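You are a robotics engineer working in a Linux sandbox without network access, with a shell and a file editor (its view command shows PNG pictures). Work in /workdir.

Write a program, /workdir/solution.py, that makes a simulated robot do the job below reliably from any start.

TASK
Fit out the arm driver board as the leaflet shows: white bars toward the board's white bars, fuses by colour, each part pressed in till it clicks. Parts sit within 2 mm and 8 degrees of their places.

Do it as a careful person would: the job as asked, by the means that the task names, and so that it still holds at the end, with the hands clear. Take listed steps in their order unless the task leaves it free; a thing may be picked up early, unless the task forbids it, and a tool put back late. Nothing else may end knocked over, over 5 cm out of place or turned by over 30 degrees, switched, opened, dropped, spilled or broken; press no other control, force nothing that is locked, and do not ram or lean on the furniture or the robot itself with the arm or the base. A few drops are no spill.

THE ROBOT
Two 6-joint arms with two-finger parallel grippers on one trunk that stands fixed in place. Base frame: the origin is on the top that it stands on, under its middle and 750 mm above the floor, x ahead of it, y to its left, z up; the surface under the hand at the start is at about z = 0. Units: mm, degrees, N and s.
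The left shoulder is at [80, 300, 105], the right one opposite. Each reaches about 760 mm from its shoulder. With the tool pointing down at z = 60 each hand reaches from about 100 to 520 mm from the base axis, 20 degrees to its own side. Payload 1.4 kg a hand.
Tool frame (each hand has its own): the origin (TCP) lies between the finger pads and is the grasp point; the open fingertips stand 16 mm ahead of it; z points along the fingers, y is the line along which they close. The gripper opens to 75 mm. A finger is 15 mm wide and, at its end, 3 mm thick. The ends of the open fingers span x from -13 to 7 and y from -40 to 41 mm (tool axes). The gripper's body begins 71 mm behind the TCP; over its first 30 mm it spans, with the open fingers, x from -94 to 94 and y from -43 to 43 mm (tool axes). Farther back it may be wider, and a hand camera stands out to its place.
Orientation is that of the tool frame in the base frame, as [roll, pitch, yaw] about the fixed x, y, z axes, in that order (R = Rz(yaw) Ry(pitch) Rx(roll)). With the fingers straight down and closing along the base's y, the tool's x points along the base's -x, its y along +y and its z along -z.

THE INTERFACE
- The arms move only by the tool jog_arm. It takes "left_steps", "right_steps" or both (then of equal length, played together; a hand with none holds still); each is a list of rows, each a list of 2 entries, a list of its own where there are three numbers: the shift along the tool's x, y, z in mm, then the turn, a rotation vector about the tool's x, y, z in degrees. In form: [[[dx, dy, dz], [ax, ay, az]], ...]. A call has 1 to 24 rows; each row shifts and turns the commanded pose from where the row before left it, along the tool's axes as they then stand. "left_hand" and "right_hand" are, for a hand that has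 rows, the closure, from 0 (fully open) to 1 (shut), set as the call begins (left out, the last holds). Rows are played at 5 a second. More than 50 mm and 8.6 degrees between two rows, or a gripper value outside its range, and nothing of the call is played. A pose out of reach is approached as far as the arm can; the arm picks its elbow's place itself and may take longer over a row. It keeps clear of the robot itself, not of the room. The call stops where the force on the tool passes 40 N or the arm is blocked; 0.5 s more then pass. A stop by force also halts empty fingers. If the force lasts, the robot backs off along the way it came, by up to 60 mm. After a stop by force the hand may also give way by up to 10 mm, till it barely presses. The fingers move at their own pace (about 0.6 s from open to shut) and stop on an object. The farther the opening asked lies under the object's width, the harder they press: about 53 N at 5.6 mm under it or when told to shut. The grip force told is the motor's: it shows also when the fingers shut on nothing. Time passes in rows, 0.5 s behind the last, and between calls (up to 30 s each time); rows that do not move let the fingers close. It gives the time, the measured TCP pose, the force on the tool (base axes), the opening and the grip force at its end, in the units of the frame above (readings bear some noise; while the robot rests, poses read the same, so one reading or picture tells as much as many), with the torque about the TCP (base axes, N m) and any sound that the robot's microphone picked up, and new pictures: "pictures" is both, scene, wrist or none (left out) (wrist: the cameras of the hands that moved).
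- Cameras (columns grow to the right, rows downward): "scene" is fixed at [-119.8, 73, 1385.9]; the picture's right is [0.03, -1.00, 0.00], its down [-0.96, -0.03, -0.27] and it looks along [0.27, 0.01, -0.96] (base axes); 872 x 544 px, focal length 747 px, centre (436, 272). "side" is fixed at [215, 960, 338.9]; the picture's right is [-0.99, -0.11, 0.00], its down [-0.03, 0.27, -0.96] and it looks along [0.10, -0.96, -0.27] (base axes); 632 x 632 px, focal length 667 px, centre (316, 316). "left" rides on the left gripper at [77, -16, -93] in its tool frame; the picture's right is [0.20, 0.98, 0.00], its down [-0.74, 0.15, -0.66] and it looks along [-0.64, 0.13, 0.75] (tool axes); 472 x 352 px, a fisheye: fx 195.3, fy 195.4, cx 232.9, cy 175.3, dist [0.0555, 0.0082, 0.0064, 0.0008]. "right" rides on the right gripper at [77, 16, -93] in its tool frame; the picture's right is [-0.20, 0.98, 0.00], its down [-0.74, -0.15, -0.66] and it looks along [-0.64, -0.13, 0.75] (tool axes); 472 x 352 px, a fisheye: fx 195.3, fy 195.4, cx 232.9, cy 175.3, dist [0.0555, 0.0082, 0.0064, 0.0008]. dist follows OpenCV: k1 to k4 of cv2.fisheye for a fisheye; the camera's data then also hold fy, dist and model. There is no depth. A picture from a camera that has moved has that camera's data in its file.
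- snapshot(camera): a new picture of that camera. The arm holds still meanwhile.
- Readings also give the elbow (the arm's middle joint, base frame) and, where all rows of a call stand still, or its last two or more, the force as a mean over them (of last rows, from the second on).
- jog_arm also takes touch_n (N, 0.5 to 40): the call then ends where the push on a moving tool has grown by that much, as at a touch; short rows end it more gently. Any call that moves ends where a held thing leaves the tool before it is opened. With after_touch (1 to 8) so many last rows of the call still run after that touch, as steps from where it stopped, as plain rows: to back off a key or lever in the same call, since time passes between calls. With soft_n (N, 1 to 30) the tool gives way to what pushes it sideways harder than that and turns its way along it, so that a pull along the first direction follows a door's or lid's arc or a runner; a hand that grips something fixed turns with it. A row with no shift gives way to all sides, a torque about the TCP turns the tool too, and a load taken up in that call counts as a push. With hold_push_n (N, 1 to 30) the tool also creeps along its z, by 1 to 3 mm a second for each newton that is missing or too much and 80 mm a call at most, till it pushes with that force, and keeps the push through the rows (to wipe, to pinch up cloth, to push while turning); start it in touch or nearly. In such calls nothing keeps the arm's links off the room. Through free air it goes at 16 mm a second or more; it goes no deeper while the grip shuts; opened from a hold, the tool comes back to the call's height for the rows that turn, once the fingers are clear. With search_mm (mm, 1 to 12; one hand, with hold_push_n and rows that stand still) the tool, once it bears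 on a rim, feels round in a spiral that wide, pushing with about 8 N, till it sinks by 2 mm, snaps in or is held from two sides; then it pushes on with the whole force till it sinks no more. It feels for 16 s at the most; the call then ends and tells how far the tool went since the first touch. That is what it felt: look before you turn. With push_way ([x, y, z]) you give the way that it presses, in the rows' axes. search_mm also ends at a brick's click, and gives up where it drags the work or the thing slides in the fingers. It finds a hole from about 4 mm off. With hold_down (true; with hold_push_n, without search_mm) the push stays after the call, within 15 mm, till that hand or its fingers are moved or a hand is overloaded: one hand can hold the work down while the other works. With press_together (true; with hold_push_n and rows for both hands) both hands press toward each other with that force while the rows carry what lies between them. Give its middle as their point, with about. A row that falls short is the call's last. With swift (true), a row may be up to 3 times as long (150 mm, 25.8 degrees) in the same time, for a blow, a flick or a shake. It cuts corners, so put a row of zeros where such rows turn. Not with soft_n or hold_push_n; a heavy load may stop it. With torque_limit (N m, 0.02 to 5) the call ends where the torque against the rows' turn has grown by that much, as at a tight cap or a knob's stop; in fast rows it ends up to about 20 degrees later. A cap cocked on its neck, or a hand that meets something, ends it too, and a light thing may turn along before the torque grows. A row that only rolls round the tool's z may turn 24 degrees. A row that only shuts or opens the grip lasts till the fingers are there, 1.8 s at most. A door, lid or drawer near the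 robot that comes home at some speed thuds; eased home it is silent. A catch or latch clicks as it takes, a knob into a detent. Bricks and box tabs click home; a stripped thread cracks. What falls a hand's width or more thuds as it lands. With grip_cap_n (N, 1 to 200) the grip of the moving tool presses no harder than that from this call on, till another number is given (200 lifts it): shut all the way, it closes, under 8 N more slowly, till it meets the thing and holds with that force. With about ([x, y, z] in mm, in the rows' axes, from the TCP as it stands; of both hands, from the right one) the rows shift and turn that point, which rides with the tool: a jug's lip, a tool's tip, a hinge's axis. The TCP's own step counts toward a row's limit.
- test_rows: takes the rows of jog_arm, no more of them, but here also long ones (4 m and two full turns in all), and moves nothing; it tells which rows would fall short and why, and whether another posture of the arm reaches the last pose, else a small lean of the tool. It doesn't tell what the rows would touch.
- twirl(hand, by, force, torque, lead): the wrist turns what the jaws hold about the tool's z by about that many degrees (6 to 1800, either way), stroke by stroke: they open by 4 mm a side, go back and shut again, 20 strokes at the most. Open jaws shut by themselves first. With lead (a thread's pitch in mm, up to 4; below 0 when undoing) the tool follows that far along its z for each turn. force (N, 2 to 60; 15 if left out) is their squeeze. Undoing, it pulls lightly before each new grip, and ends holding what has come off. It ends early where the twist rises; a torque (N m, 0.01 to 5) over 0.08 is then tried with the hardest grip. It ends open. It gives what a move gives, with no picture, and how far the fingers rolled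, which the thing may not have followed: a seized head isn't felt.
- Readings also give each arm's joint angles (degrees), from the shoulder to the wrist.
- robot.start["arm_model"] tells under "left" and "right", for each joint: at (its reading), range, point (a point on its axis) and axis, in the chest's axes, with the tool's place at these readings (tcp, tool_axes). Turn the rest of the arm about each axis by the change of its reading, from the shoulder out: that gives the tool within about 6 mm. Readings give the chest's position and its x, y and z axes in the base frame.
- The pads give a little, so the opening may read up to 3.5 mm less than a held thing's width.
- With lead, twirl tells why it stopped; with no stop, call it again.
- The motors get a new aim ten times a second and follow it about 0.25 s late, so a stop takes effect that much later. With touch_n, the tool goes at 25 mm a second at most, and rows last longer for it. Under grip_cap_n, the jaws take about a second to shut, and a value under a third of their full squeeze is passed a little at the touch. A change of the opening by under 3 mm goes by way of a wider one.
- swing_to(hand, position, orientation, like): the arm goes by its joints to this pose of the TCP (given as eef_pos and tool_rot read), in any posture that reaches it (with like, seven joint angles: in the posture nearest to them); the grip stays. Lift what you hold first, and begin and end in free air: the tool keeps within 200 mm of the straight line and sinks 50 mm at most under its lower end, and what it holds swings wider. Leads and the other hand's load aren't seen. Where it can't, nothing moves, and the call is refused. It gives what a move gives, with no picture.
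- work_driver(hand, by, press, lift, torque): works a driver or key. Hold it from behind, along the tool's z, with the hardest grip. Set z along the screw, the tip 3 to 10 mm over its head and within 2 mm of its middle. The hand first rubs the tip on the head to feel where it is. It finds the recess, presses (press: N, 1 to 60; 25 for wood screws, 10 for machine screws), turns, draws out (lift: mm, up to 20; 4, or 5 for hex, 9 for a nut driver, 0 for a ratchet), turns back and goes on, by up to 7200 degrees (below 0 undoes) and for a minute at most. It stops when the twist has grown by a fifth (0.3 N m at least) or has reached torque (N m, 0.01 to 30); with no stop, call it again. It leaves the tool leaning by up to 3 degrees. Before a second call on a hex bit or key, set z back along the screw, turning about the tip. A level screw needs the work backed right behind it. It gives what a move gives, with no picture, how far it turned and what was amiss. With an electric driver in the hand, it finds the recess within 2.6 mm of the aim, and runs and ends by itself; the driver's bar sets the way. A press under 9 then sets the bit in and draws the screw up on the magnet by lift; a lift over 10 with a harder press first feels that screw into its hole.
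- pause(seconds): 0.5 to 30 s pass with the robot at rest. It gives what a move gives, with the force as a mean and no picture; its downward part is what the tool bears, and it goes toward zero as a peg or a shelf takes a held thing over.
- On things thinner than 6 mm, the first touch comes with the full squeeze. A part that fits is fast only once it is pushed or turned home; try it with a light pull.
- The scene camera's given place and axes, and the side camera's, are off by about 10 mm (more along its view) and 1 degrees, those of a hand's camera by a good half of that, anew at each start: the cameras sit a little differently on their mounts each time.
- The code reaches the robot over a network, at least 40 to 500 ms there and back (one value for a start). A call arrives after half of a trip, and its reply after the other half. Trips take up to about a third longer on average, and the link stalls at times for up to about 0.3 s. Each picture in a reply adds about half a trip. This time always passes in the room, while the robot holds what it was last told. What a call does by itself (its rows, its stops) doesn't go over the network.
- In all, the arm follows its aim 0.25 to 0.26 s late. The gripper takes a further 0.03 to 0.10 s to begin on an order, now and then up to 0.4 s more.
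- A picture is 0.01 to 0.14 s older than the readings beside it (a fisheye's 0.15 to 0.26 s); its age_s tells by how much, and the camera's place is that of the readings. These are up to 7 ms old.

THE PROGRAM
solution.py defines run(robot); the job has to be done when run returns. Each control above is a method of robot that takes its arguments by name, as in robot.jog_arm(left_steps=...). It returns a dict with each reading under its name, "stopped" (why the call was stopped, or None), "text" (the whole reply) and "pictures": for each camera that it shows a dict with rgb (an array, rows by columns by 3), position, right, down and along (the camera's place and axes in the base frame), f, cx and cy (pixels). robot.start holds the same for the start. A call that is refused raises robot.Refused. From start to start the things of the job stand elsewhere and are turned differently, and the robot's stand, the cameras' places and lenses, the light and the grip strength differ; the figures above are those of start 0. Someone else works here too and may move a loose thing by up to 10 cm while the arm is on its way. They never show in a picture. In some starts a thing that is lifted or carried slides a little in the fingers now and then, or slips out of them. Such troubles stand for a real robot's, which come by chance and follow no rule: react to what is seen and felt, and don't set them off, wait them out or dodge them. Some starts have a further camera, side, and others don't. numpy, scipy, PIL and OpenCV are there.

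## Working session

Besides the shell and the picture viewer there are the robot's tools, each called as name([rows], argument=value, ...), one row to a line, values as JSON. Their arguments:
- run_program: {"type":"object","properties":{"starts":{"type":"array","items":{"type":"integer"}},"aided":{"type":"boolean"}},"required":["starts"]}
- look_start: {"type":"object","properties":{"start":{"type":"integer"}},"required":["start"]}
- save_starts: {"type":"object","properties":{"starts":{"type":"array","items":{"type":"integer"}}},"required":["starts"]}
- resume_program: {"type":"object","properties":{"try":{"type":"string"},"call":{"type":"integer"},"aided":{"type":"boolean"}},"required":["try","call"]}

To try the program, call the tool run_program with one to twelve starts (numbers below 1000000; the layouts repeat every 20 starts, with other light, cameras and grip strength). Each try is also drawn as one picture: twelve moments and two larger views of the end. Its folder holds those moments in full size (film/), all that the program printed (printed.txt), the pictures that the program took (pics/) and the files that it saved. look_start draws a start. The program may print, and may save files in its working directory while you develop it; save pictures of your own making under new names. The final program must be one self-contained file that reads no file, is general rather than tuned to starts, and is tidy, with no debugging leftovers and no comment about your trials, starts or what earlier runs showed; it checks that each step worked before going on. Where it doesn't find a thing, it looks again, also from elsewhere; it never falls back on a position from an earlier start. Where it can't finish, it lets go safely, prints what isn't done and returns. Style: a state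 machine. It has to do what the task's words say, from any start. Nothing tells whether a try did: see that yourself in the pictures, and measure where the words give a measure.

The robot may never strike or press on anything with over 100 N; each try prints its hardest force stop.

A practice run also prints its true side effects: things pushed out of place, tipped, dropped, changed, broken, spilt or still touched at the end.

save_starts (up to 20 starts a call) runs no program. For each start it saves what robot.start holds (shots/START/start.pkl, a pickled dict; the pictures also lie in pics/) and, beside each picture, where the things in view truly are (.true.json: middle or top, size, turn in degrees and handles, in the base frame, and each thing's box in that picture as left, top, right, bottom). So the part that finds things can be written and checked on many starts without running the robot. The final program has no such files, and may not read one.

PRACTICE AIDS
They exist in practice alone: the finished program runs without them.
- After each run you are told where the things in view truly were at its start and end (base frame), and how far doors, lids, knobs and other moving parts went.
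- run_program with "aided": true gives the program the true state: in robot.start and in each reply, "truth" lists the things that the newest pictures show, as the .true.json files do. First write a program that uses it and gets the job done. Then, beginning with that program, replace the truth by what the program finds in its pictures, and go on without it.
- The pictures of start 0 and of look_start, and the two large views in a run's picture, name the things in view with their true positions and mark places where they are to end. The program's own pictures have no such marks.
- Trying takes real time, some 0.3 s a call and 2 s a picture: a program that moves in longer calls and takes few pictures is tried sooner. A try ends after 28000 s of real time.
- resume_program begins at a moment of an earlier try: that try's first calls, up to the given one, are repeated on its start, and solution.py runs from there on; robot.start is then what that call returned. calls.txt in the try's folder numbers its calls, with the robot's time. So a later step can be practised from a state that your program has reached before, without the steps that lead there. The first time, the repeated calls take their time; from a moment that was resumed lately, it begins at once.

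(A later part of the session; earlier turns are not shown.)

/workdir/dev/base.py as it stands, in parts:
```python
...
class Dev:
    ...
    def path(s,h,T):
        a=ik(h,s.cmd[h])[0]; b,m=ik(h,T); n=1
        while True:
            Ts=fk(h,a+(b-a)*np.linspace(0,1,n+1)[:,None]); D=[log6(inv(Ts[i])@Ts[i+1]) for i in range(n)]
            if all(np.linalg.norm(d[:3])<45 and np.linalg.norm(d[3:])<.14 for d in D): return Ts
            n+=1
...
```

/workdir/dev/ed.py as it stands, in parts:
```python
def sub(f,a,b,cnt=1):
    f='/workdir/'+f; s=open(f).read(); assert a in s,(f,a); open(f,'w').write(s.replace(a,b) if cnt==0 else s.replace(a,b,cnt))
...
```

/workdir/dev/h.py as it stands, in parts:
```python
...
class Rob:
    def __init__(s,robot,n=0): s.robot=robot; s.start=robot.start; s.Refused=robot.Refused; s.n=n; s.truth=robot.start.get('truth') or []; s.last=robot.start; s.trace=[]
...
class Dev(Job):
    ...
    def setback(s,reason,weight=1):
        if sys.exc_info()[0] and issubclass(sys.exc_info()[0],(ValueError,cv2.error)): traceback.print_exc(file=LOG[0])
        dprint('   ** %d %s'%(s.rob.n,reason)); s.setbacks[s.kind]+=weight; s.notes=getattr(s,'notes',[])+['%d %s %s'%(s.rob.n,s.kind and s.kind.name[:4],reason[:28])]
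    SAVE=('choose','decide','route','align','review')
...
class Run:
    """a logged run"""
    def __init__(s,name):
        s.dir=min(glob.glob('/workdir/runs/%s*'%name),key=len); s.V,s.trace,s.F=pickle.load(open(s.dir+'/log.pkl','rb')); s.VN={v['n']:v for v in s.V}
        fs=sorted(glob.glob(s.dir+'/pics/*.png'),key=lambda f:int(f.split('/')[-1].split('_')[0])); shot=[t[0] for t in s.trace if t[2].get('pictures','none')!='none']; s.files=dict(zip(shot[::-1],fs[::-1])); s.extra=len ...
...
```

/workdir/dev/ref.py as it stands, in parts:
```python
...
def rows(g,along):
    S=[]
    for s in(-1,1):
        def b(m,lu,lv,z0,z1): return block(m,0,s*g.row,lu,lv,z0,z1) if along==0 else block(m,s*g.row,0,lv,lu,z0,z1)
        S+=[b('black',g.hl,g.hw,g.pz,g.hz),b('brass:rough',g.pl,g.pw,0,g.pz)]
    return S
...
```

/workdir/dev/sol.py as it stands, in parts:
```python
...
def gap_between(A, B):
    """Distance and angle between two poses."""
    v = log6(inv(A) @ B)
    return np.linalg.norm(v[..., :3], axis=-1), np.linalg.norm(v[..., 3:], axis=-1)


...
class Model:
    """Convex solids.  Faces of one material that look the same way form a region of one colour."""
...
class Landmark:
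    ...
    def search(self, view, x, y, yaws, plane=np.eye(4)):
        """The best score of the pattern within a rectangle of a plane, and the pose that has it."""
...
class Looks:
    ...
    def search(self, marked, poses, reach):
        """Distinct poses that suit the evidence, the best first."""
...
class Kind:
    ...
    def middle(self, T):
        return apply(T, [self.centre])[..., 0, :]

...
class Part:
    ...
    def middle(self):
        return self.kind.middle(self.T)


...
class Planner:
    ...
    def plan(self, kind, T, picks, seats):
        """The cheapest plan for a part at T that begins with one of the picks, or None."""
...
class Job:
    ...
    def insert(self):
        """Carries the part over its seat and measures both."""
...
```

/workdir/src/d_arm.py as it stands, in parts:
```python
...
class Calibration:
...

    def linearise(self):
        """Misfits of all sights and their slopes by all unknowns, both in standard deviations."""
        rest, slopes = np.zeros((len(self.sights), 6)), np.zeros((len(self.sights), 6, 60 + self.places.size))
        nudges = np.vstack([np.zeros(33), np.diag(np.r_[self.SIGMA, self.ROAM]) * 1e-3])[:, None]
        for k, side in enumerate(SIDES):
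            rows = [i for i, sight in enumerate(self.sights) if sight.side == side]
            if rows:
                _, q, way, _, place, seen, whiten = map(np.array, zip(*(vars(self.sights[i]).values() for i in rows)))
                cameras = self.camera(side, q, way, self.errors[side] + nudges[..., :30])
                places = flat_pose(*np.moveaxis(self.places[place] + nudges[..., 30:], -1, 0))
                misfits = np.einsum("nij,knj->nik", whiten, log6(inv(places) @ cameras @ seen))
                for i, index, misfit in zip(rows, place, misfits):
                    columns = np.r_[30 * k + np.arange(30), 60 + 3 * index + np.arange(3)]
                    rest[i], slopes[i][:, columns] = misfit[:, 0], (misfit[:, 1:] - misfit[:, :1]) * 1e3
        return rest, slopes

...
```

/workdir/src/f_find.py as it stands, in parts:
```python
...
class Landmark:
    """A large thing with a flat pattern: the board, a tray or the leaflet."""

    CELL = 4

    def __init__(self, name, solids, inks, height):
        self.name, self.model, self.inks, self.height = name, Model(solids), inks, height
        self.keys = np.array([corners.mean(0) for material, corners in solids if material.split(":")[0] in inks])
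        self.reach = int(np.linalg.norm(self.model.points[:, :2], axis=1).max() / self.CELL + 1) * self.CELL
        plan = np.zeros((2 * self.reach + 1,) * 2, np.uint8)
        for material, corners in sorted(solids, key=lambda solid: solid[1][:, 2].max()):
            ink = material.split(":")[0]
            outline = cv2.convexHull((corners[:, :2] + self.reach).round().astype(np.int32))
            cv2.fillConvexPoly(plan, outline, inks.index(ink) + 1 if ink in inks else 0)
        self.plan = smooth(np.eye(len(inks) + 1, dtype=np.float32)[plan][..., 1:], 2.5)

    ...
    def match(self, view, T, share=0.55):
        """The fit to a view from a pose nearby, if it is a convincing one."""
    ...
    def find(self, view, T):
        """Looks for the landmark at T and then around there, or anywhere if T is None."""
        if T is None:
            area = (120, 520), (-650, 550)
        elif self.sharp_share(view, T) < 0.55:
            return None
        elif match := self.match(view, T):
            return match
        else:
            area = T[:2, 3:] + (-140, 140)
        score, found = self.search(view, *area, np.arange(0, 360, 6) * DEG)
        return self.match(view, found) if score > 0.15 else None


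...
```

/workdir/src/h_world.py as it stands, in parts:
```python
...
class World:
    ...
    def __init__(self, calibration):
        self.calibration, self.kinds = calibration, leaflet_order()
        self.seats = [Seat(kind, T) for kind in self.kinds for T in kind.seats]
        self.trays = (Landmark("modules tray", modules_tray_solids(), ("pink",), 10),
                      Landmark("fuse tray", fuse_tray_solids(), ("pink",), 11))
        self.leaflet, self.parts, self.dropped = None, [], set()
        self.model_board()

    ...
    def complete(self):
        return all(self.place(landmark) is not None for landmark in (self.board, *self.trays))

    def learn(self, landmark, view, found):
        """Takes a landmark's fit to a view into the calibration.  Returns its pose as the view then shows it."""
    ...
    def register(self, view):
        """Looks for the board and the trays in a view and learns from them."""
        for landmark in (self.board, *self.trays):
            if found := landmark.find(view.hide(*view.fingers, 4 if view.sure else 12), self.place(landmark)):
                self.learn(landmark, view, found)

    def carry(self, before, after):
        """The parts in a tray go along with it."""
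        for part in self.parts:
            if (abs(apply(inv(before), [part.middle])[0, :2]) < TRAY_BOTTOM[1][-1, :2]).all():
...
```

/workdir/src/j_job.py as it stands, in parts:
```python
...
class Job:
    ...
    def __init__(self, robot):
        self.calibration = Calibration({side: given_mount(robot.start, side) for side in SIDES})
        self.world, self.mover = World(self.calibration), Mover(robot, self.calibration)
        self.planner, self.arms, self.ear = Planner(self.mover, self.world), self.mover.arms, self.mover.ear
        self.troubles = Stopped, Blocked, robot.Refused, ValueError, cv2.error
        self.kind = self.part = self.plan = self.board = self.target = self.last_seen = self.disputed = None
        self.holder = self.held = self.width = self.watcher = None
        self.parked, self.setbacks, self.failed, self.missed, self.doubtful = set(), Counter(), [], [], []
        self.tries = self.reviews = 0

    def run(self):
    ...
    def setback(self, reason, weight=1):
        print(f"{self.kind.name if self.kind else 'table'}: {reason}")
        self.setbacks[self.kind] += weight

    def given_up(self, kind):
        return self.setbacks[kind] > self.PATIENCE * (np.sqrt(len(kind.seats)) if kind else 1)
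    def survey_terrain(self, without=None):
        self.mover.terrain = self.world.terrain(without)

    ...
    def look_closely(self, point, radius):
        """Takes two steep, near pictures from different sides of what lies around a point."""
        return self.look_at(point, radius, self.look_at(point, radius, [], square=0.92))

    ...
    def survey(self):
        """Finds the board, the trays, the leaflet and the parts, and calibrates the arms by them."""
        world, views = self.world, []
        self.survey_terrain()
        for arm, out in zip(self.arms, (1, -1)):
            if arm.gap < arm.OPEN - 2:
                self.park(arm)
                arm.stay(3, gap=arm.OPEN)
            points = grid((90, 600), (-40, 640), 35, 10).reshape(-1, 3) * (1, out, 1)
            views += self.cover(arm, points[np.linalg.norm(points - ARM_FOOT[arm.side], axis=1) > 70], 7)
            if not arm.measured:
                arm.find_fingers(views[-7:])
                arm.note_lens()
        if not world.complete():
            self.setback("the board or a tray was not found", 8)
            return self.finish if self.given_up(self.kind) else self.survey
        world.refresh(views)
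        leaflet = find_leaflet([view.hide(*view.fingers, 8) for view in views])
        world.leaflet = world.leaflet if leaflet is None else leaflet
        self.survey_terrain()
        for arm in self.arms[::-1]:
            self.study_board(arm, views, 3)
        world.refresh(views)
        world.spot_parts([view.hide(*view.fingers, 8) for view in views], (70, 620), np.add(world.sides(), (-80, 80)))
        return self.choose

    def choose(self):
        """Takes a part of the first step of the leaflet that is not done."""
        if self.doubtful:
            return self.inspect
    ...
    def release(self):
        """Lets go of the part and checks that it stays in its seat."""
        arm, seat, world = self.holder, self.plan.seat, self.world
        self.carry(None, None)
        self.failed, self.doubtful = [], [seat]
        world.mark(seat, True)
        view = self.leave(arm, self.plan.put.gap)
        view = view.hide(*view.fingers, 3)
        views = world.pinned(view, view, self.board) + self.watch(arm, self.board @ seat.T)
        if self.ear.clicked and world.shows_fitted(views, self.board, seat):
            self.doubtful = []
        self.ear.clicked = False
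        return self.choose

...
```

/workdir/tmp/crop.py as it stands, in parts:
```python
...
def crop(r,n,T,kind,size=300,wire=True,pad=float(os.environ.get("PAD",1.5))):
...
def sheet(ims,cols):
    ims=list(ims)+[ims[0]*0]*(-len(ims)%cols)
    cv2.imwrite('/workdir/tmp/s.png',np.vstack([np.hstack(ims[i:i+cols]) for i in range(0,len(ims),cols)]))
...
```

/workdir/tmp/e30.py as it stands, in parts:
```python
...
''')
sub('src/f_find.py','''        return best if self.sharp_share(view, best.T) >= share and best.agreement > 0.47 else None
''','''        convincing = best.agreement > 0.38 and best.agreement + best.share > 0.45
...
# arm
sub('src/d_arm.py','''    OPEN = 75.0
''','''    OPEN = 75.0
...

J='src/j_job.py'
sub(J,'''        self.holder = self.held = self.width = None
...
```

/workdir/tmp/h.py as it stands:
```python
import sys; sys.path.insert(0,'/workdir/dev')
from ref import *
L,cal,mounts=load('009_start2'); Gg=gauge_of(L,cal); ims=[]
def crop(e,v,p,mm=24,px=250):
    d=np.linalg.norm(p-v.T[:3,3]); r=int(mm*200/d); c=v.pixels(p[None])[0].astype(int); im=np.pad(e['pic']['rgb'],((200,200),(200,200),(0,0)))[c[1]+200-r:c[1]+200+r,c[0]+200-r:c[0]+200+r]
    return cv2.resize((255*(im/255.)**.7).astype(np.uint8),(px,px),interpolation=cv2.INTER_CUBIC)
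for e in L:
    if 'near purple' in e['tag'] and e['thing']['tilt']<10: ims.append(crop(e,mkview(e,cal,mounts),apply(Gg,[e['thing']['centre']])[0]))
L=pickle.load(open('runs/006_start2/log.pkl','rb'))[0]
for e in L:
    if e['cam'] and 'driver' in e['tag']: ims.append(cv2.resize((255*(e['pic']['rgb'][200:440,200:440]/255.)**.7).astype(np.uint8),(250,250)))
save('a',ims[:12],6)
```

```bash
cd /workdir; PYTHONPATH=dev python3 - <<'E'
from ed import *
J='src/j_job.py'; W='src/h_world.py'; F='src/f_find.py'; D='src/d_arm.py'
sub(F,'''    def __init__(self, name, solids, inks, height):
        self.name, self.model, self.inks, self.height = name, Model(solids), inks, height
''','''    def __init__(self, name, solids, inks, height, proof=0.0):
        """The proof is how well it has to match where it was not expected, so that its like is not taken for it."""
        self.name, self.model, self.inks, self.height, self.proof = name, Model(solids), inks, height, proof
''')
sub(F,'''        return self.match(view, found) if score > 0.15 else None
''','''        match = self.match(view, found) if score > 0.15 else None
        return match if match and match.agreement + match.share > self.proof else None
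''')
sub(F,'the board, a tray or the leaflet.','the board or a tray.')
sub(W,'("pink",), 10)','("pink",), 10, 0.85)')
sub(W,'("pink",), 11)','("pink",), 11, 0.85)')
sub(W,'''                self.learn(landmark, view, found)

''','''                self.learn(landmark, view, found)
        if self.complete() and gap_between(*map(self.place, self.trays))[0] < 200:
            self.calibration.forget([tray.name for tray in self.trays])

''')
sub(W,'"""Looks for the board and the trays in a view and learns from them."""','"""Looks for the board and the trays in a view and learns from them.  Trays that overlap are mistaken."""')
sub(D,'''    def linearise(self):''','''    def forget(self, names):
        self.sights = [sight for sight in self.sights if sight.name not in names]

    def linearise(self):''')
sub(J,'        self.tries = self.reviews = 0\n','        self.tries = self.reviews = self.stuck = 0\n')
sub(J,'''        self.setbacks[self.kind] += weight
''','''        self.setbacks[self.kind] += weight
        self.stuck += weight
''')
sub(J,'''        world, views = self.world, []
        self.survey_terrain()
''','''        world, views, self.stuck = self.world, [], 0
        self.survey_terrain()
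''')
sub(J,'''            return self.choose
        self.survey_terrain()
        views = self.look_closely(part.middle''','''            return self.choose
        if self.stuck > 14 or not world.complete():
            return self.survey
        self.survey_terrain()
        views = self.look_closely(part.middle''')
sub(J,'        self.failed, self.doubtful = [], [seat]\n','        self.failed, self.doubtful, self.stuck = [], [seat], 0\n')
sub('dev/h.py','s.setbacks[s.kind]+=weight;','s.setbacks[s.kind]+=weight; s.stuck+=weight;')
E
grep -n "sights\[-1\]\|self.sights" src/d_arm.py | head -20; awk '/^\[14[0-9] /{f=1} /^\[30[0-9] /{f=0} f' runs/024_start48/dev.txt | cut -c1-150 | grep -v -E 'trim|pinned|twins|board d|^\[' | head -90
```

```text
29:        self.places, self.sights = np.zeros((0, 3)), []
58:        sights = [sight for sight in self.sights if sight.name == name]
59:        return flat_pose(*self.places[sights[-1].place]) if sights else None
64:        places = [sight.place for sight in self.sights if sight.name == name]
67:        self.sights.append(Sight(view.side, view.q, view.way, name, places[-1], inv(view.T) @ match.T,
71:        self.sights = [sight for sight in self.sights if sight.name not in names]
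75:        rest, slopes = np.zeros((len(self.sights), 6)), np.zeros((len(self.sights), 6, 60 + self.places.size))
78:            rows = [i for i, sight in enumerate(self.sights) if sight.side == side]
80:                _, q, way, _, place, seen, whiten = map(np.array, zip(*(vars(self.sights[i]).values() for i in rows)))
109:        while self.sights:
112:            moved = np.zeros(len(self.sights))
115:                for i in [i for i, sight in enumerate(self.sights) if sight.place == index][:0:-1]:
121:                index = self.sights[moved.argmax()].place
123:                for sight in self.sights[moved.argmax():]:
127:                del self.sights[np.argmax(wrong)]
   plan 0.1 seat[22. 41.] | r w17 g12 c0.0 p[ 0.  2. 32.] z[ 0.  0. -1.] | r w17 g7 c0.1 p[ 0.  2. 32.] z[ 0.  0. -1.]
   145 hover d[ 1.37 -0.38  0.6   2.   -0.58  0.22] ag 0.89 ex 762 sup 0.74 merit 1428
   150 at d[-0.88  0.3  -1.64  0.27 -0.05  0.17]
   151 grip gap 16.1 of 16.8
   152 held d[-0.53  1.86  0.67  6.27  1.97  0.39] ag 0.82 ex 781 sup 0.68 merit 1289
   plan 0.7 seat[22. 41.] | r w17 g0 c0.0 p[-1.  5. 33.] z[ 0.  -0.1 -1. ] | r w17 g7 c0.7 p[-1.  5. 33.] z[ 0.  -0.1 -1. ]
   154 held d[ 0.03 -0.93  1.09 -1.28 -0.62 -0.19] ag 0.86 ex 602 sup 0.62 merit 1087
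   155 lookout 285, best 1.30, at [-27.51 128.84 142.62]
   157 held d[-0.15 -1.35 -1.45 -6.01 -0.67  0.06] ag 0.84 ex 671 sup 0.69 merit 1350
   157 offset [-0.39 -0.16 11.69 -4.87 -0.61 -0.36]
   ** 157 it has to be held otherwise
   plan 0.0 seat[-22.  41.] | r w17 g0 c0.0 p[ 0.  3. 34.] z[ 0.  0. -1.] | r w17 g7 c0.0 p[ 0.  3. 34.] z[ 0.  0. -1.]
   160 held d[ 0.63  0.94 -0.35  1.85 -0.91 -0.8 ] ag 0.85 ex 760 sup 0.67 merit 1333
   162 lookout 302, best 1.20, at [ 21.92 222.73 130.73]
   164 held d[ 0.04 -0.51 -0.58 -2.08 -0.77  0.37] ag 0.75 ex 447 sup 0.63 merit 952
   164 offset [-1.02  1.   10.88 -1.14 -0.34  0.76]
   166 aim [-0. -0.] left [-0.54  0.5  -0.93]
   ! 167 heard : snap
   167 push offset [-0.26  1.25 -3.25 -2.33 -1.36  0.81] force [-3.5, -2.2, 19.0]
   171 seated d[-0.75  0.22  1.19 -0.46 -0.46  1.37] ag 0.74 ex 519 sup 0.70 merit 1119
      reverse merit 94 filled 1292
   measure driver [153.69  13.49  13.36] sup 0.79 merit 1734 col 0.28 tilt 1 rivals 0
   plan 2.3 seat[22. 41.] | r w33 g12 c0.9 p[-2.  0. 24.] z[ 0.3  0.  -1. ] | r w33 g7 c1.5 p[-2.  0. 24.] z[ 0.3  0.  -1. ]
   176 hover d[ 0.27  0.34  1.   -0.56 -1.81 -0.53] ag 0.77 ex 486 sup 0.64 merit 950
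   179 at d[-1.03 -1.24  0.23  0.07  0.32  0.44]
   180 grip gap 32.0 of 33.0
   181 held d[ 1.01  0.19 -0.85  0.29  0.02  2.94] ag 0.70 ex 320 sup 0.64 merit 841
   plan 1.1 seat[22. 41.] | r w33 g0 c0.0 p[-4.  0. 24.] z[ 0.3 -0.  -1. ] | r w33 g7 c1.1 p[-4.  0. 24.] z[ 0.3 -0.  -1. ]
   182 held d[ 0.57  0.12  0.65 -0.25  0.31 -1.22] ag 0.70 ex 338 sup 0.61 merit 841 | slid d[ 0.56 -0.12  1.13 -0.29 -0.38 -0.42] ex 363
   183 lookout 22, best 0.68, at [-260.5    57.56  161.24]
   185 held d[ 0.05  0.42 -0.01  1.74 -0.02 -1.38] ag 0.75 ex 310 sup 0.55 merit 588
   185 offset [-0.27  2.22 11.15  1.83  0.46 -1.07]
   187 aim [-0. -0.] left [ 0.43 -0.27 -0.34]
   188 push offset [-1.73  2.21 -3.16 -0.05  0.21  0.4 ] force [-1.0, -0.5, 20.3]
   188 held d[-0.04 -0.02 -0.05 -0.07  0.68 -0.17] ag 0.71 ex 349 sup 0.54 merit 733
   188 offset [ 0.9   0.24  1.03 -0.41 -0.01  0.47]
   189 more offset [ 0.3   0.13 -0.19 -0.4   0.08  0.27] force [-2.7, -1.4, 26.7]
   ** 190 it did not click
   192 held d[-0.49  0.17 -0.5   0.66  0.93  0.06] ag 0.70 ex 289 sup 0.51 merit 515
   192 offset [0.39 0.41 0.63 0.27 0.87 0.48]
   198 aim [-0.3 -0. ] left [ 0.77 -0.05 -0.26]
   199 push offset [-3.08 -0.29 -4.61  0.01  2.15  0.03] force [-3.9, -3.6, 18.8]
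   199 held d[ 0.16 -0.06  0.16 -0.16 -0.14 -0.25] ag 0.69 ex 292 sup 0.51 merit 619 | slid d[ 0.79 -0.03  1.2  -0.   -2.34  0.38] ex 320
   199 offset [ 0.48  0.37  0.52 -0.03  1.54 -0.12]
   200 more offset [-0.3   0.55 -0.49 -0.13  1.54 -0.15] force [-2.3, -0.7, 26.0]
   ** 201 it did not click
   203 held d[-0.4  -0.09 -0.29 -0.53  0.72  0.05] ag 0.71 ex 264 sup 0.50 merit 473
   203 offset [ 0.1   0.27  0.38 -0.73  1.91 -0.12]
   212 aim [-0.6 -0.3] left [1.23 0.64 0.5 ]
   213 push offset [-3.17 -0.05 -4.96 -0.98  3.19 -0.56] force [-1.3, -3.0, 18.0]
   213 held d[ 0.16 -0.04  0.09 -0.15 -0.3  -0.02] ag 0.69 ex 331 sup 0.53 merit 701
   213 offset [ 0.17  0.24  0.22 -0.79  2.42 -0.48]
   214 more offset [-0.32  0.04 -1.2  -0.79  2.52 -0.48] force [-3.3, -2.7, 26.4]
   ** 215 it did not click
   217 held d[ 0.09  0.01  0.06  0.05 -0.4   0.  ] ag 0.72 ex 288 sup 0.51 merit 514
   217 offset [ 0.29  0.28  0.31 -0.7   2.04 -0.57]
   226 aim [-0.9 -0.6] left [ 0.97  0.44 -0.07]
   227 push offset [-3.22 -0.53 -4.94 -1.58  3.66 -0.09] force [-1.5, -4.3, 17.4]
   227 held d[ 0.07 -0.02 -0.14 -0.07 -0.24 -0.  ] ag 0.67 ex 286 sup 0.50 merit 604 | slid d[ 2.04 -0.1   1.46 -0.29 -5.87 -1.2 ] ex 303
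   227 offset [ 0.21  0.12  0.11 -1.49  3.   -0.15]
   228 more offset [-0.3   0.28 -1.2  -1.58  3.1  -0.18] force [-2.7, -4.1, 24.7]
   ** 229 it did not click
   231 held d[ 0.17  0.04 -0.2   0.41 -1.09  0.32] ag 0.70 ex 277 sup 0.50 merit 487
   231 offset [ 0.41  0.19  0.03 -1.17  1.69  0.13]
   240 aim [-0.9 -0.6] left [1.1  0.65 0.19]
   241 push offset [-2.89 -0.21 -5.11 -1.53  3.28 -0.33] force [-0.5, -1.4, 17.5]
   241 held d[-0.03  0.   -0.08 -0.06  0.06 -0.2 ] ag 0.67 ex 254 sup 0.48 merit 534 | slid d[ 2.08 -0.09  1.53 -0.26 -5.78 -1.67] ex 286
   241 offset [ 0.27  0.15 -0.24 -1.42  2.91 -0.49]
   242 more offset [-0.52  0.06 -1.67 -1.43  3.01 -0.39] force [-0.6, -2.3, 26.4]
   ** 243 it did not click
   245 held d[ 0.26 -0.02  0.48  0.08 -0.3  -0.77] ag 0.71 ex 271 sup 0.49 merit 468
   245 offset [ 0.59  0.15  0.38 -1.19  2.63 -1.3 ]
   253 aim [-0.9 -0.9] left [0.85 0.69 0.14]
   254 push offset [-2.62 -0.55 -4.35 -2.03  3.95 -0.25] force [-0.9, -2.7, 19.0]
   254 held d[ 0.27  0.11  0.09  0.17 -1.52  0.41] ag 0.66 ex 249 sup 0.46 merit 492 | slid d[ 1.21 -0.08  0.57 -0.18 -3.76 -0.65] ex 267
   254 offset [ 0.8   0.16  0.64 -1.67  1.93  0.17]
   255 more offset [ 0.61  0.3  -0.75 -1.86  1.93  0.12] force [-3.2, -2.9, 25.0]
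   ** 256 it did not click
   258 held d[-0.25  0.03 -0.53  0.3   0.27  0.37] ag 0.69 ex 253 sup 0.46 merit 418
   258 offset [ 0.58  0.21  0.29 -0.99  2.34  0.48]
   267 aim [-1.2 -0.6] left [ 0.36  0.88 -0.27]
   268 push offset [-2.62 -0.2  -4.44 -0.98  3.51  0.24] force [-0.2, -2.2, 17.2]
   268 held d[ 0.05 -0.01 -0.03  0.01 -0.    0.  ] ag 0.66 ex 251 sup 0.46 merit 493 | slid d[ 0.98 -0.05  0.44 -0.38 -2.8  -1.53] ex 261
   268 offset [ 0.59  0.19 -0.08 -0.69  3.19  0.21]
   269 more offset [-0.01 -0.01 -1.4  -0.69  3.29  0.21] force [-0.2, -1.0, 25.6]
   ** 270 it did not click
   272 held d[-0.36  0.1  -0.07  0.39  0.51 -0.1 ] ag 0.69 ex 258 sup 0.46 merit 416
   272 offset [ 0.18  0.28  0.11  0.04  3.77 -0.03]
   281 aim [-1.2 -0.6] left [0.96 0.93 0.29]
   282 push offset [-2.43 -0.07 -4.8  -0.04  5.14 -0.31] force [0.4, 0.3, 18.1]
```

```bash
cd /workdir; export OMP_NUM_THREADS=1; awk '/^\[28[0-9] /{f=1} /^\[33[0-9] /{f=0} f' runs/024_start48/dev.txt | cut -c1-150 | grep -v -E 'trim|pinned|twins|board d' | head -50; python3 - <<'E'
import sys; sys.path.insert(0,'dev')
from h import *
r=Run('024_start48')
for n in sorted(r.VN):
    if 183<n<310 and n in(184,188,190,192,199,201,213,215,241,282,284,292,294,295,296,297,298,299,300,301,302):
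        print(n,[(np.round(t['centre'],1),t.get('tilt'),t.get('yaw')) for t in r.VN[n]['truth'] if 'driver m' in t['name'] and abs(t['centre'][1]+120)<15])
for t in r.trace:
    if 186<=t[0]<=192 or 293<=t[0]<=299: print(t[0],t[1],t[3]['right_eef_pos'],t[3]['right_force'],t[3]['right_finger_gap'],t[3].get('heard'))
E
```

```text
[281 908s cpu 179 real 2335,274M] press driver
   281 aim [-1.2 -0.6] left [0.96 0.93 0.29]
   282 push offset [-2.43 -0.07 -4.8  -0.04  5.14 -0.31] force [0.4, 0.3, 18.1]
   282 held d[ 0.11 -0.02 -0.14  0.01 -0.13 -0.03] ag 0.64 ex 247 sup 0.44 merit 456 | slid d[ 0.95  0.11  0.45  0.27 -2.64 -1.74] ex 270
   282 offset [ 0.16  0.26 -0.27  0.24  4.58 -0.36]
   283 more offset [-0.63  0.07 -1.69  0.25  4.67 -0.37] force [-0.4, -0.7, 25.0]
   ** 284 it did not click
[285 923s cpu 181 real 2386,252M] align driver
   286 held d[ 0.09  0.05  0.72 -0.22  0.09 -0.28] ag 0.71 ex 281 sup 0.49 merit 482
   286 offset [ 0.25  0.32  0.38  0.53  4.95 -0.59]
[287 928s cpu 183 real 2412,275M] approach driver
[288 930s cpu 183 real 2417,275M] align driver
   289 held d[-0.17 -0.41  0.38 -1.73  1.88  0.62] ag 0.68 ex 292 sup 0.54 merit 552
   289 offset [ 0.59 -2.64 12.34 -1.13  2.3  -0.07]
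[291 938s cpu 186 real 2442,275M] press driver
   291 aim [-1.2 -0.6] left [0.05 0.53 0.03]
   292 push offset [-4.04 -0.04  1.07 -1.39  2.23 -0.19] force [-0.9, -0.3, 21.7]
   292 held d[ 0.06 -0.02  0.11 -0.09 -0.26 -0.16] ag 0.71 ex 384 sup 0.58 merit 854
   292 offset [-1.84  1.33  5.17 -1.2   1.22 -0.15]
   ** 293 it did not click
[294 950s cpu 188 real 2481,252M] align driver
   295 held d[ 0.57 -0.21  0.25 -0.73 -1.41  0.03] ag 0.74 ex 328 sup 0.56 merit 616
   295 offset [-1.85  2.38 11.75 -1.13  0.23  0.02]
   ** 295 it has to be held otherwise
[296 956s cpu 192 real 2504,275M] route driver
   ** 296 it cannot go on as it is held
[296 956s cpu 192 real 2504,275M] let_go driver
[296 956s cpu 192 real 2504,275M] set_down driver
   298 held d[-0.32 -0.21 -0.21  0.03  0.24  1.36] ag 0.75 ex 483 sup 0.70 merit 1111
[302 973s cpu 192 real 2534,275M] locate driver
   measure driver [199.62  -3.99  14.55] sup 0.66 merit 1306 col 0.30 tilt 2 rivals 0
[304 980s cpu 194 real 2548,275M] decide driver
   plan 0.1 seat[22. 41.] | r w17 g12 c0.0 p[ 0.  2. 32.] z[ 0.  0. -1.] | r w17 g7 c0.1 p[ 0.  2. 32.] z[ 0.  0. -1.]
[304 980s cpu 195 real 2549,275M] hover driver
   305 hover d[-0.11 -1.1   1.37  0.36  2.25 -0.13] ag 0.90 ex 622 sup 0.78 merit 1345
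[305 988s cpu 196 real 2561,275M] pick driver
   309 at d[ 0.03  0.24  0.87 -0.12  0.28 -0.16]
   310 grip gap 16.1 of 16.8
   311 held d[ 0.56  0.67 -0.72  1.85 -0.86 -0.01] ag 0.82 ex 473 sup 0.72 merit 1050
[311 999s cpu 196 real 2577,275M] route driver
   plan 0.0 seat[22. 41.] | r w17 g0 c0.0 p[-0.  3. 32.] z[-0. -0. -1.] | r w17 g7 c0.0 p[-0.  3. 32.] z[-0. -0. -1.]
[311 999s cpu 196 real 2577,275M] insert driver
   312 held d[-0.19  0.79 -0.27  2.03 -0.25 -0.61] ag 0.86 ex 663 sup 0.68 merit 1216
[312 1004s cpu 197 real 2589,253M] post_watcher driver
   314 lookout 327, best 1.23, at [ 59.64 216.62 131.89]
[314 1013s cpu 198 real 2611,275M] approach driver
[315 1014s cpu 198 real 2616,275M] align driver
   316 held d[-0.24 -0.58 -0.54 -2.17  0.27  0.54] ag 0.73 ex 339 sup 0.60 merit 757
   316 offset [-1.31 -0.74  9.88 -1.8   0.87  1.19]
[317 1020s cpu 200 real 2635,288M] press driver
184 [(array([ 363., -119.,   43.]), 2, -91.0)]
188 [(array([ 361., -120.,   33.]), 1, -89.0)]
192 [(array([ 361., -120.,   33.]), 1, -89.0)]
199 [(array([ 361., -120.,   33.]), 2, -90.0)]
213 [(array([ 361., -120.,   33.]), 2, -90.0)]
241 [(array([ 362., -121.,   33.]), 4, -90.0)]
282 [(array([ 361., -121.,   32.]), 7, -90.0)]
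292 [(array([ 363., -118.,   37.]), 1, -90.0)]
294 [(array([ 364., -117.,   45.]), 2, -90.0)]
295 [(array([ 364., -117.,   45.]), 2, -90.0)]
298 []
302 []
186 jog_arm [356.5, -106.6, 50.4] [-1.6, -3.2, 0.0] 32.0 None
187 jog_arm [356.0, -106.8, 50.4] [-0.9, -1.6, 1.0] 32.0 None
188 jog_arm [357.4, -105.9, 38.4] [-1.0, -0.5, 20.3] 32.0 None
189 jog_arm [357.3, -105.3, 37.2] [-2.7, -1.4, 26.7] 32.0 None
190 jog_arm [356.9, -107.8, 42.3] [-0.5, -1.0, 1.1] 32.0 None
191 jog_arm [357.8, -108.6, 44.4] [4.1, 4.0, -5.4] 32.0 None
192 jog_arm [357.8, -108.6, 44.4] [4.1, 3.9, -5.7] 32.0 None
293 jog_arm [358.5, -105.4, 46.9] [2.0, 1.2, 2.1] 32.0 None
294 jog_arm [359.7, -105.2, 55.8] [2.8, 2.2, -1.6] 32.0 None
295 jog_arm [359.8, -105.1, 55.9] [1.6, 2.5, -1.7] 32.0 None
296 jog_arm [358.3, -109.9, 89.6] [-1.0, 0.8, -3.2] 32.0 None
297 jog_arm [357.8, -110.2, 91.2] [-0.9, -0.5, -3.0] 32.0 None
298 jog_arm [197.0, 5.8, 62.7] [0.9, 3.5, 0.0] 32.0 None
299 jog_arm [193.5, 6.9, 34.9] [1.3, -0.4, 2.5] 32.0 None
```

```bash
cd /workdir; cat > tmp/k3.py <<'E'
import re,glob,collections
import numpy as np
C=collections.Counter(); rows=[]
V=lambda s:np.array([float(x) for x in re.findall(r'-?\d+\.\d*(?:e-?\d+)?',s)])
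for d in sorted(glob.glob('runs/02[34]_start*')):
    L=open(d+'/dev.txt').read().split('\n')
    for i,l in enumerate(L):
        if l.startswith('   plan'): plan=l
        m=re.match(r'\[(\d+) .*\] press (.*)',l)
        if m:
            j=i+1; body=[]
            while j<len(L) and not L[j].startswith('['): body.append(L[j]); j+=1
            t='\n'.join(body); k=m[2].split()[-1]
            more=' more ' in t; snap='snap' in t; late='did not click' in t and snap
            res='late' if late else ('more' if more else 'push')+('+' if snap else '-')
            C[k,res]+=1
            if more:
                off=V(re.search(r'\d+ offset (.*)',t)[1]); mo=V(re.search(r'more offset (.*)',t)[1])
                rows.append((d[5:].replace('_start','/'),m[1],k,res,off.round(1),mo[6:],re.sub(r' c[\d.]+| g\d+','',plan.split('|')[2])))
for k in sorted({k for k,_ in C}): print(k,{r:C[k,r] for r in('push+','more+','push-','more-','late')})
np.set_printoptions(suppress=True)
for r in rows:
    if r[3]!='more+' and not(r[0]=='024/48' and 200<int(r[1])<290): print(*r)
E
python3 tmp/k3.py
```

```text
display {'push+': 19, 'more+': 0, 'push-': 3, 'more-': 0, 'late': 0}
driver {'push+': 76, 'more+': 0, 'push-': 18, 'more-': 11, 'late': 0}
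fuse {'push+': 54, 'more+': 3, 'push-': 15, 'more-': 3, 'late': 0}
plug {'push+': 38, 'more+': 0, 'push-': 2, 'more-': 1, 'late': 0}
processor {'push+': 19, 'more+': 0, 'push-': 5, 'more-': 1, 'late': 0}
relay {'push+': 37, 'more+': 0, 'push-': 21, 'more-': 0, 'late': 0}
023/20 220 fuse more- [ 0.8 -0.5  3.3  1.2  0.7 -0.1] [-0.9  1.  25.2]  l w4 p[-3. -0. 31.] z[ 0.3 -0.  -0.9]
023/22 438 plug more- [ 0.5 -1.2  6.2 -0.2 -0.3 -0.5] [-0.8  0.  26.9]  r w22 p[-0. -2. 31.] z[-0.  0. -1.]
023/29 84 processor more- [-0.8  0.2  3.5 -0.4  1.8 -1. ] [-0.9  1.7 26.8]  l w24 p[-1.  0. 25.] z[-0. -0. -1.]
023/33 178 driver more- [-0.2  1.1  0.4 -2.2  1.1  0. ] [-2.7 -1.  25.8]  r w17 p[-0. -1. 32.] z[-0.   0.2 -1. ]
023/37 217 driver more- [ 0.3  0.3  1.3 -3.  -1.3 -0.8] [ 1.1  0.  27.2]  r w17 p[-1.  3. 37.] z[ 0.1 -0.1 -1. ]
024/48 187 driver more- [ 0.9  0.2  1.  -0.4 -0.   0.5] [-2.7 -1.4 26.7]  r w33 p[-4.  0. 24.] z[ 0.3 -0.  -1. ]
024/48 198 driver more- [ 0.5  0.4  0.5 -0.   1.5 -0.1] [-2.3 -0.7 26. ]  r w33 p[-4.  0. 24.] z[ 0.3 -0.  -1. ]
024/51 370 fuse more- [-0.4  1.6  1.7  1.6 -2.2  0.1] [-0.2  1.3 25.9]  l w4 p[ 5.  1. 29.] z[-0. -0. -1.]
024/54 148 driver more- [-0.   0.5  1.8 -3.4  1.  -0.6] [ 0.2 -1.  28. ]  r w17 p[-0.  2. 32.] z[-0.  -0.1 -1. ]
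024/58 249 fuse more- [ 0.8  1.2  1.3 -0.2 -0.5  0.6] [-0.7  1.  25.7]  l w4 p[ 3.  1. 26.] z[-0. -0. -1.]
```

```bash
cd /workdir; awk '/^\[39[0-9] /{f=1} /^\[5[3-9][0-9] /{f=0} f' runs/024_start50/dev.txt | cut -c1-140 | grep -v -E 'trim|pinned|twins|board d|^\[|aim' | head -100
```

```text
(no output)
```

```bash
cd /workdir; cat > tmp/seg.sh <<'E'
#!/bin/bash
# run from to [exclude]
awk -v a=$2 -v b=$3 '/^\[/{n=substr($1,2)+0} n>=a && n<=b' /workdir/runs/$1/dev.txt | cut -c1-150 | grep -v -E "${4:-trim|pinned|twins|board d|^\[| aim }"
E
chmod +x tmp/seg.sh; tmp/seg.sh 024_start50 395 540 | head -90; grep '\*\*' runs/024_start50/dev.txt | tail -12
```

```text
   plan 0.5 seat[-42. -48.] | r w4 g0 c0.0 p[ 8. -0. 30.] z[-0.3 -0.  -1. ] | r w4 g7 c0.5 p[ 8. -0. 30.] z[-0.3 -0.  -1. ]
   405 held d[ 0.29  0.   -0.31  0.06 -0.87 -0.16] ag 0.54 ex 91 sup 0.58 merit 227
   406 lookout 322, best 1.79, at [ 17.98 151.22 144.1 ]
   408 held d[ 0.51 -0.18 -0.18  0.65 -1.45  0.38] ag 0.51 ex 37 sup 0.52 merit 139 | slid d[-4.12  0.53 -4.54 -0.12 -3.56 -0.03] ex 57
   408 offset [-5.14  1.67  7.18  2.27 -3.76  0.62]
   ** 408 it has to be held otherwise
   plan 0.9 seat[-42. -48.] | r w4 g0 c0.0 p[14. -0. 33.] z[-0.4 -0.  -0.9] | r w4 g7 c0.9 p[14. -0. 33.] z[-0.4 -0.  -0.9]
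   411 held d[-0.61  0.29  0.38  0.18  1.8  -0.14] ag 0.39 ex 80 sup 0.58 merit 214 | slid d[-0.6  -0.07  0.76 -0.4   3.95 -0.26] ex 89
   412 lookout 463, best 2.44, at [ -1.82 145.32 149.99]
   414 held d[ 0.58 -0.02  0.08  0.71 -0.62  0.63] ag 0.51 ex 54 sup 0.54 merit 171 | slid d[-0.96  0.22 -2.7   0.   -5.95 -0.23] ex 85
   414 offset [ 0.49  1.58  7.78  2.08 -5.99 -0.25]
   417 held d[ 1.3  -0.59  1.61  0.43 -0.64  1.99] ag 0.59 ex 96 sup 0.53 merit 210 | slid d[ 2.07 -0.12 -0.3  -0.26 -6.67  0.05] ex 105
   417 offset [-0.08  3.39 13.96  2.65  0.32  2.51]
   422 push offset [ 6.77 -2.84 -6.34 -1.75 -2.07  0.01] force [0.6, 3.9, 13.2]
   422 held d[-0.    0.07 -0.01  0.01  0.2  -0.08] ag 0.45 ex 11 sup 0.49 merit 73 | slid d[ 2.46 -0.28  1.   -0.12  3.65 -0.03] ex 24
   422 offset [ 5.12  0.01 -6.32 -1.47 -1.33 -0.55]
   ** 423 it did not click
   425 held d[ 0.74 -0.7   2.03 -1.81  1.85  0.4 ] ag 0.59 ex 63 sup 0.54 merit 180 | slid d[ 0.07  0.3  -0.13  0.72  4.1  -0.35] ex 73
   425 offset [ 4.22  5.38 13.3   1.26  2.48 -0.36]
   428 held d[ 0.39  0.16 -1.33  1.02  1.01  0.38] ag 0.55 ex 88 sup 0.50 merit 184 | slid d[-0.95  0.01 -0.2  -0.58  1.75 -0.38] ex 95
   428 offset [ 0.97  3.07 11.8   2.76  1.89  0.24]
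   433 push offset [ 14.69 -16.11 -10.27  -2.68  -2.18  -0.27] force [-0.7, 1.5, 13.3]
   433 held d[ 0.07  0.09 -0.15  0.08  0.16 -0.07] ag 0.28 ex 8 sup 0.38 merit 29 | slid d[-3.79  0.51 -1.42  0.56  2.57 -0.22] ex 15
   433 offset [ 12.16 -14.08  -8.78  -2.22  -1.44  -0.11]
   ** 434 it did not click
   436 held d[0.21 0.14 0.32 0.43 0.68 0.2 ] ag 0.55 ex 70 sup 0.44 merit 135 | slid d[ 3.22 -0.83  4.49 -1.    7.    0.14] ex 118
   436 offset [12.62 -6.98 18.03  3.01  9.04  0.3 ]
   ** 436 it has to be held otherwise
   plan 0.5 seat[-42. -48.] | r w4 g0 c0.0 p[ 7.  0. 29.] z[-0.3 -0.  -1. ] | r w4 g7 c0.5 p[ 7.  0. 29.] z[-0.3 -0.  -1. ]
   439 held d[ 0.3   0.2  -0.02  0.18 -0.78 -0.18] ag 0.48 ex 110 sup 0.55 merit 232
   440 lookout 308, best 1.87, at [-122.02  113.8   147.19]
   442 held d[-2.18  0.09 -1.71  0.88  0.12  1.32] ag 0.38 ex 24 sup 0.33 merit 20
   442 offset [-2.19  2.15 11.04  2.52  1.18  1.53]
   449 push offset [ 10.83 -13.95  -7.21  -1.81  -2.01   0.07] force [0.3, 1.7, 14.9]
   449 held d[ 0.12 -0.03 -0.1  -0.02 -0.12 -0.01] ag 0.19 ex -5 sup 0.31 merit -19 | slid d[-3.73  0.53 -3.06  0.84  2.04  0.75] ex 8
   449 offset [  9.62 -13.68  -6.5   -2.18  -1.68  -0.5 ]
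   ** 450 it did not click
   452 held d[ 1.38  0.35  1.23 -0.24  0.13 -2.12] ag 0.45 ex 46 sup 0.46 merit 130 | slid d[-0.29 -0.19  0.79  0.56  3.14  1.05] ex 62
   452 offset [ 6.54 -6.14 15.35  3.33  4.9  -1.63]
   455 held d[-0.14 -0.1  -0.37  0.47 -1.19 -0.08] ag 0.34 ex 20 sup 0.40 merit 65 | slid d[ 1.34  0.23 -3.    0.65 -9.58  0.38] ex 33
   455 offset [ 0.95  2.27  7.25  3.1  -9.76 -0.34]
   ** 455 it has to be held otherwise
   plan 1.1 seat[-42. -48.] | r w4 g0 c0.0 p[11.  1. 31.] z[-0.4 -0.  -0.9] | r w4 g7 c1.1 p[11.  1. 31.] z[-0.4 -0.  -0.9]
   458 held d[-1.7   0.5   1.17  0.01  3.91 -1.01] ag 0.43 ex 91 sup 0.47 merit 163 | slid d[ 0.01 -0.09  1.55  0.16  5.55 -0.24] ex 107
   459 lookout 459, best 1.87, at [-25.01 138.26 134.17]
   461 held d[-0.74 -0.08 -0.19 -0.36  2.12 -0.67] ag 0.49 ex 38 sup 0.46 merit 113 | slid d[ 1.64 -0.14  1.95  0.33  2.2  -0.62] ex 58
   461 offset [ 0.89  1.45 12.51  1.48  5.38 -1.79]
   ** 461 it has to be held otherwise
   plan 0.5 seat[-42. -48.] | r w4 g0 c0.0 p[ 8.  1. 30.] z[-0.3 -0.1 -1. ] | r w4 g7 c0.5 p[ 8.  1. 30.] z[-0.3 -0.1 -1. ]
   464 held d[-0.21 -0.09  0.17 -0.46  0.45  0.1 ] ag 0.50 ex 101 sup 0.50 merit 190 | slid d[ 0.98 -0.35  1.33 -0.74  1.32  0.9 ] ex 114
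   465 lookout 332, best 1.93, at [-51.43 146.57 130.11]
   467 held d[ 0.34 -0.09 -0.52 -0.56 -1.41 -0.58] ag 0.53 ex 32 sup 0.53 merit 143
   467 offset [-0.35  2.03 10.96  1.14 -0.5  -1.06]
   ** 467 it has to be held otherwise
   ** 468 it cannot go on as it is held
   470 held d[-0.52  0.09  0.21 -0.1   0.66  0.  ] ag 0.65 ex 158 sup 0.61 merit 294
   measure blue fuse [175.8  -72.98   3.36] sup 0.85 merit 909 col 0.51 tilt 86 rivals 0
   plan 5.2 hand[313. -25. 206.] | l w18 g12 c0.6 p[  0. -14.   8.] z[0. 1. 0.] | r w4 g7 c0.3 p[ 1.  0. 28.] z[ 0.  0. -1.]
   478 hover d[ 1.81 -1.18  0.61 -2.28  0.94  0.34] ag 0.87 ex 347 sup 0.89 merit 848
   482 at d[-0.75  2.16  0.39 -0.38  0.15 -0.46]
   483 grip gap 17.2 of 18.4
   484 held d[ 0.2  -1.86 -0.64 -2.89 -0.06 -0.72] ag 0.68 ex 187 sup 0.70 merit 532
   plan 4.6 hand[199. -75. 140.] | l w18 g0 c0.0 p[ -0. -12.   7.] z[-0.   1.   0.1] | r w4 g7 c0.3 p[ 1.  0. 28.] z[ 0.  0. -1.]
   485 held d[-0.17  1.51 -0.    4.98 -0.05  1.03] ag 0.60 ex 451 sup 0.76 merit 805
   486 offered d[-1.43 -1.76  1.01  0.52 -0.54  2.79] ag 0.66 ex 189 sup 0.61 merit 330
   487 offered d[-0.21  0.03  0.39  1.78 -0.55  0.87] ag 0.78 ex 187 sup 0.70 merit 365
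   494 at d[-0.58 -2.65  0.68 -1.5  -0.18 -0.29]
   495 grip gap 4.4 of 4.5
   498 held d[ 1.07 -0.62  0.77 -1.52  0.01 -0.14] ag 0.62 ex 77 sup 0.50 merit 170
   plan 0.0 seat[-42. -48.] | r w4 g0 c0.0 p[-1. -0. 26.] z[-0.  0. -1.] | r w4 g7 c0.0 p[-1. -0. 26.] z[-0.  0. -1.]
   500 held d[-0.16  0.15  0.04 -0.26  0.8   0.2 ] ag 0.67 ex 93 sup 0.54 merit 213
   501 lookout 95, best 1.53, at [126.5   43.81 143.64]
   503 held d[-0.81  0.6  -2.36  1.4  -2.54  1.28] ag 0.48 ex 30 sup 0.33 merit 25
   503 offset [-1.49  1.12 10.86  2.17 -1.21  0.98]
   ! 509 heard : snap
   509 push offset [-1.03 -0.73 -2.94  1.17 -2.55  0.41] force [0.9, 1.5, 17.1]
   513 seated d[ 0.07  0.33 -0.58  0.8   0.04 -0.6 ] ag 0.61 ex 209 sup 0.64 merit 380
      reverse merit 380 filled 138
   measure yellow fuse [ 279.67 -437.      6.01] sup 0.42 merit 360 col 0.07 tilt 87 rivals 4
   measure yellow fuse [ 279.29 -437.13    6.16] sup 0.52 merit 444 col 0.24 tilt 86 rivals 4
   measure plug [ 231.48 -439.18   16.45] sup 0.65 merit 1315 col 0.21 tilt 1 rivals 0
   plan 9.5 down[165. -48.] | r w19 g8 c1.2 p[-0. 14.  9.] z[ 0. -1.  0.] | r w19 g12 c1.0 p[-0. 14.  9.] z[ 0. -1.  0.]
   520 hover d[-0.33 -0.15 -0.22  1.14 -0.33 -1.28] ag 0.74 ex 260 sup 0.77 merit 694
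   523 at d[ 0.84 -1.64 -1.48  0.7  -0.05  0.47]
   524 grip gap 18.2 of 18.8
   525 held d[-0.14  0.06  0.14 -3.76  1.36 -3.06] ag 0.14 ex 279 sup 0.54 merit 482
   plan 7.3 down[150.  -0.] | r w19 g0 c0.0 p[-2. 14. 10.] z[ 0.1 -1.  -0.1] | r w19 g12 c0.0 p[-2. 14. 10.] z[ 0.1 -1.  -0.1]
   ! 526 stopped in row 18 (right hand) : the held thing left the tool; the commanded pose is now the measured one
   ! 526 stopped stopped in row 18 (right hand): the held thing left the tool; the commanded pose is now the measured one
   ** 526 set_down: stopped in row 18 (right hand): the held thing left the tool; the commanded pose is now the measured one
   ** 455 it has to be held otherwise
   ** 461 it has to be held otherwise
   ** 467 it has to be held otherwise
   ** 468 it cannot go on as it is held
   ** 526 set_down: stopped in row 18 (right hand): the held thing left the tool; the commanded pose is now the measured one
   ** 528 it slipped out of the fingers
   ** 538 it seems to have moved
   ** 559 it seems to have moved
   ** 567 the fingers stopped at 13.3 mm, not at 18.4 mm
   ** 618 it has to be held otherwise
   ** 671 it did not click
   ** 700 it did not click
```

```bash
cd /workdir; export OMP_NUM_THREADS=1; cat > tmp/c2.py <<'E'
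import sys; sys.path.insert(0,'dev'); sys.path.insert(0,'tmp')
from h import *
from crop import crop,sheet
# held fits with the watcher's view: run n,n (n = call of the 'held' line)
r=Run(sys.argv[1]); ims=[]
for n in map(int,sys.argv[2].split(',')):
    f=[f for f in r.F if f[0]==n and f[1] in('held',)][0]; k=KINDS[f[2]]
    for m in (n-1,n):
        if m not in r.VN: ims.append(np.zeros((300,300,3),np.uint8)); continue
        ims.append(crop(r,m,f[3],k,wire=False,pad=3))
    t=[t for t in r.VN[n]['truth'] if f[2] in t['name'] and 'tray' not in t['name']]
    b=[t for t in r.VN[n]['truth'] if 'board' in t['name']]
    print(n,'est',k.middle(f[3]),'true',[(x['centre'],x.get('tilt'),x.get('yaw')) for x in t][:2],r.VN[n]['side'])
sheet(ims,4)
E
python3 tmp/c2.py 024_start50 408,414,417,428,442,467
```

```text
Traceback (most recent call last):
  File "/workdir/tmp/c2.py", line 3, in <module>
    from crop import crop,sheet
  File "/workdir/tmp/crop.py", line 4, in <module>
    def crop(r,n,T,kind,size=300,wire=True,pad=float(os.environ.get("PAD",1.5))):
                                                     ^^
NameError: name 'os' is not defined. Did you forget to import 'os'?
```

View /workdir/tmp/s.png

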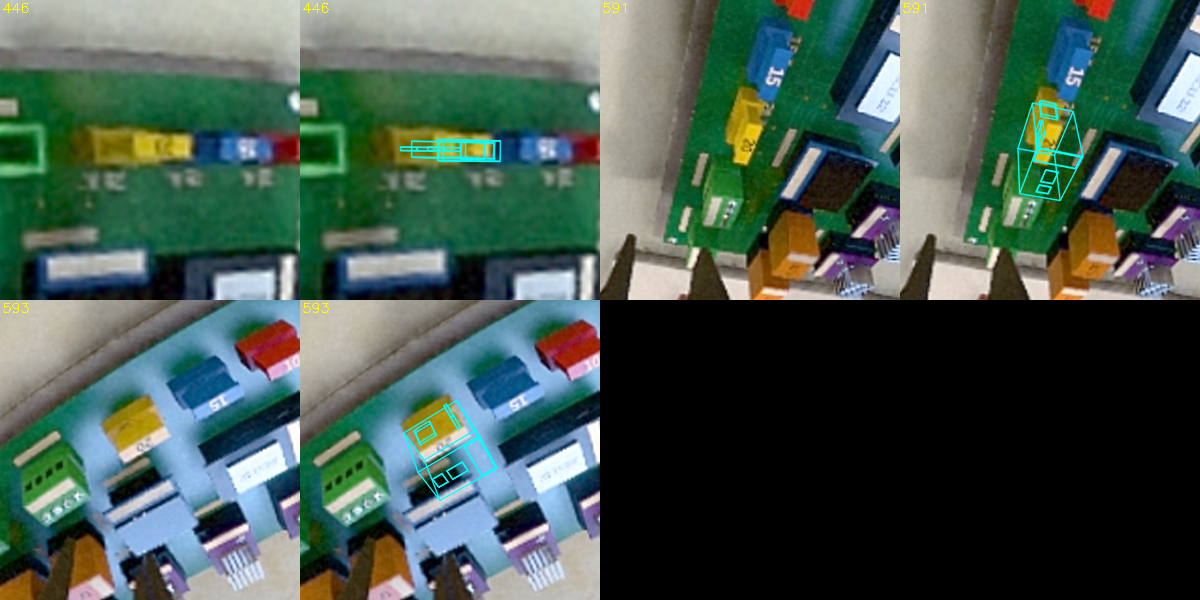

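```bash
cd /workdir; export OMP_NUM_THREADS=1; sed -i "1s/.*/import sys; sys.path.insert(0,'dev')/" tmp/c2.py; python3 tmp/c2.py 024_start50 408,414,417,428,442,467
```

```text
408 est [ 219.04 -150.32   40.52] true [([225.0, -149.0, 41.0], 5, -82.0)] left
414 est [ 219.26 -151.73   39.96] true [([226.0, -157.0, 44.0], 7, -84.0)] left
417 est [ 220.26 -150.75   42.05] true [([227.0, -156.0, 47.0], 14, -82.0)] left
428 est [ 220.07 -151.72   41.28] true [([227.0, -157.0, 44.0], 12, -86.0)] left
442 est [ 219.59 -148.62   40.26] true [([227.0, -150.0, 42.0], 4, -86.0)] left
467 est [ 220.09 -149.4    39.97] true [([227.0, -150.0, 40.0], 3, -85.0)] left
```

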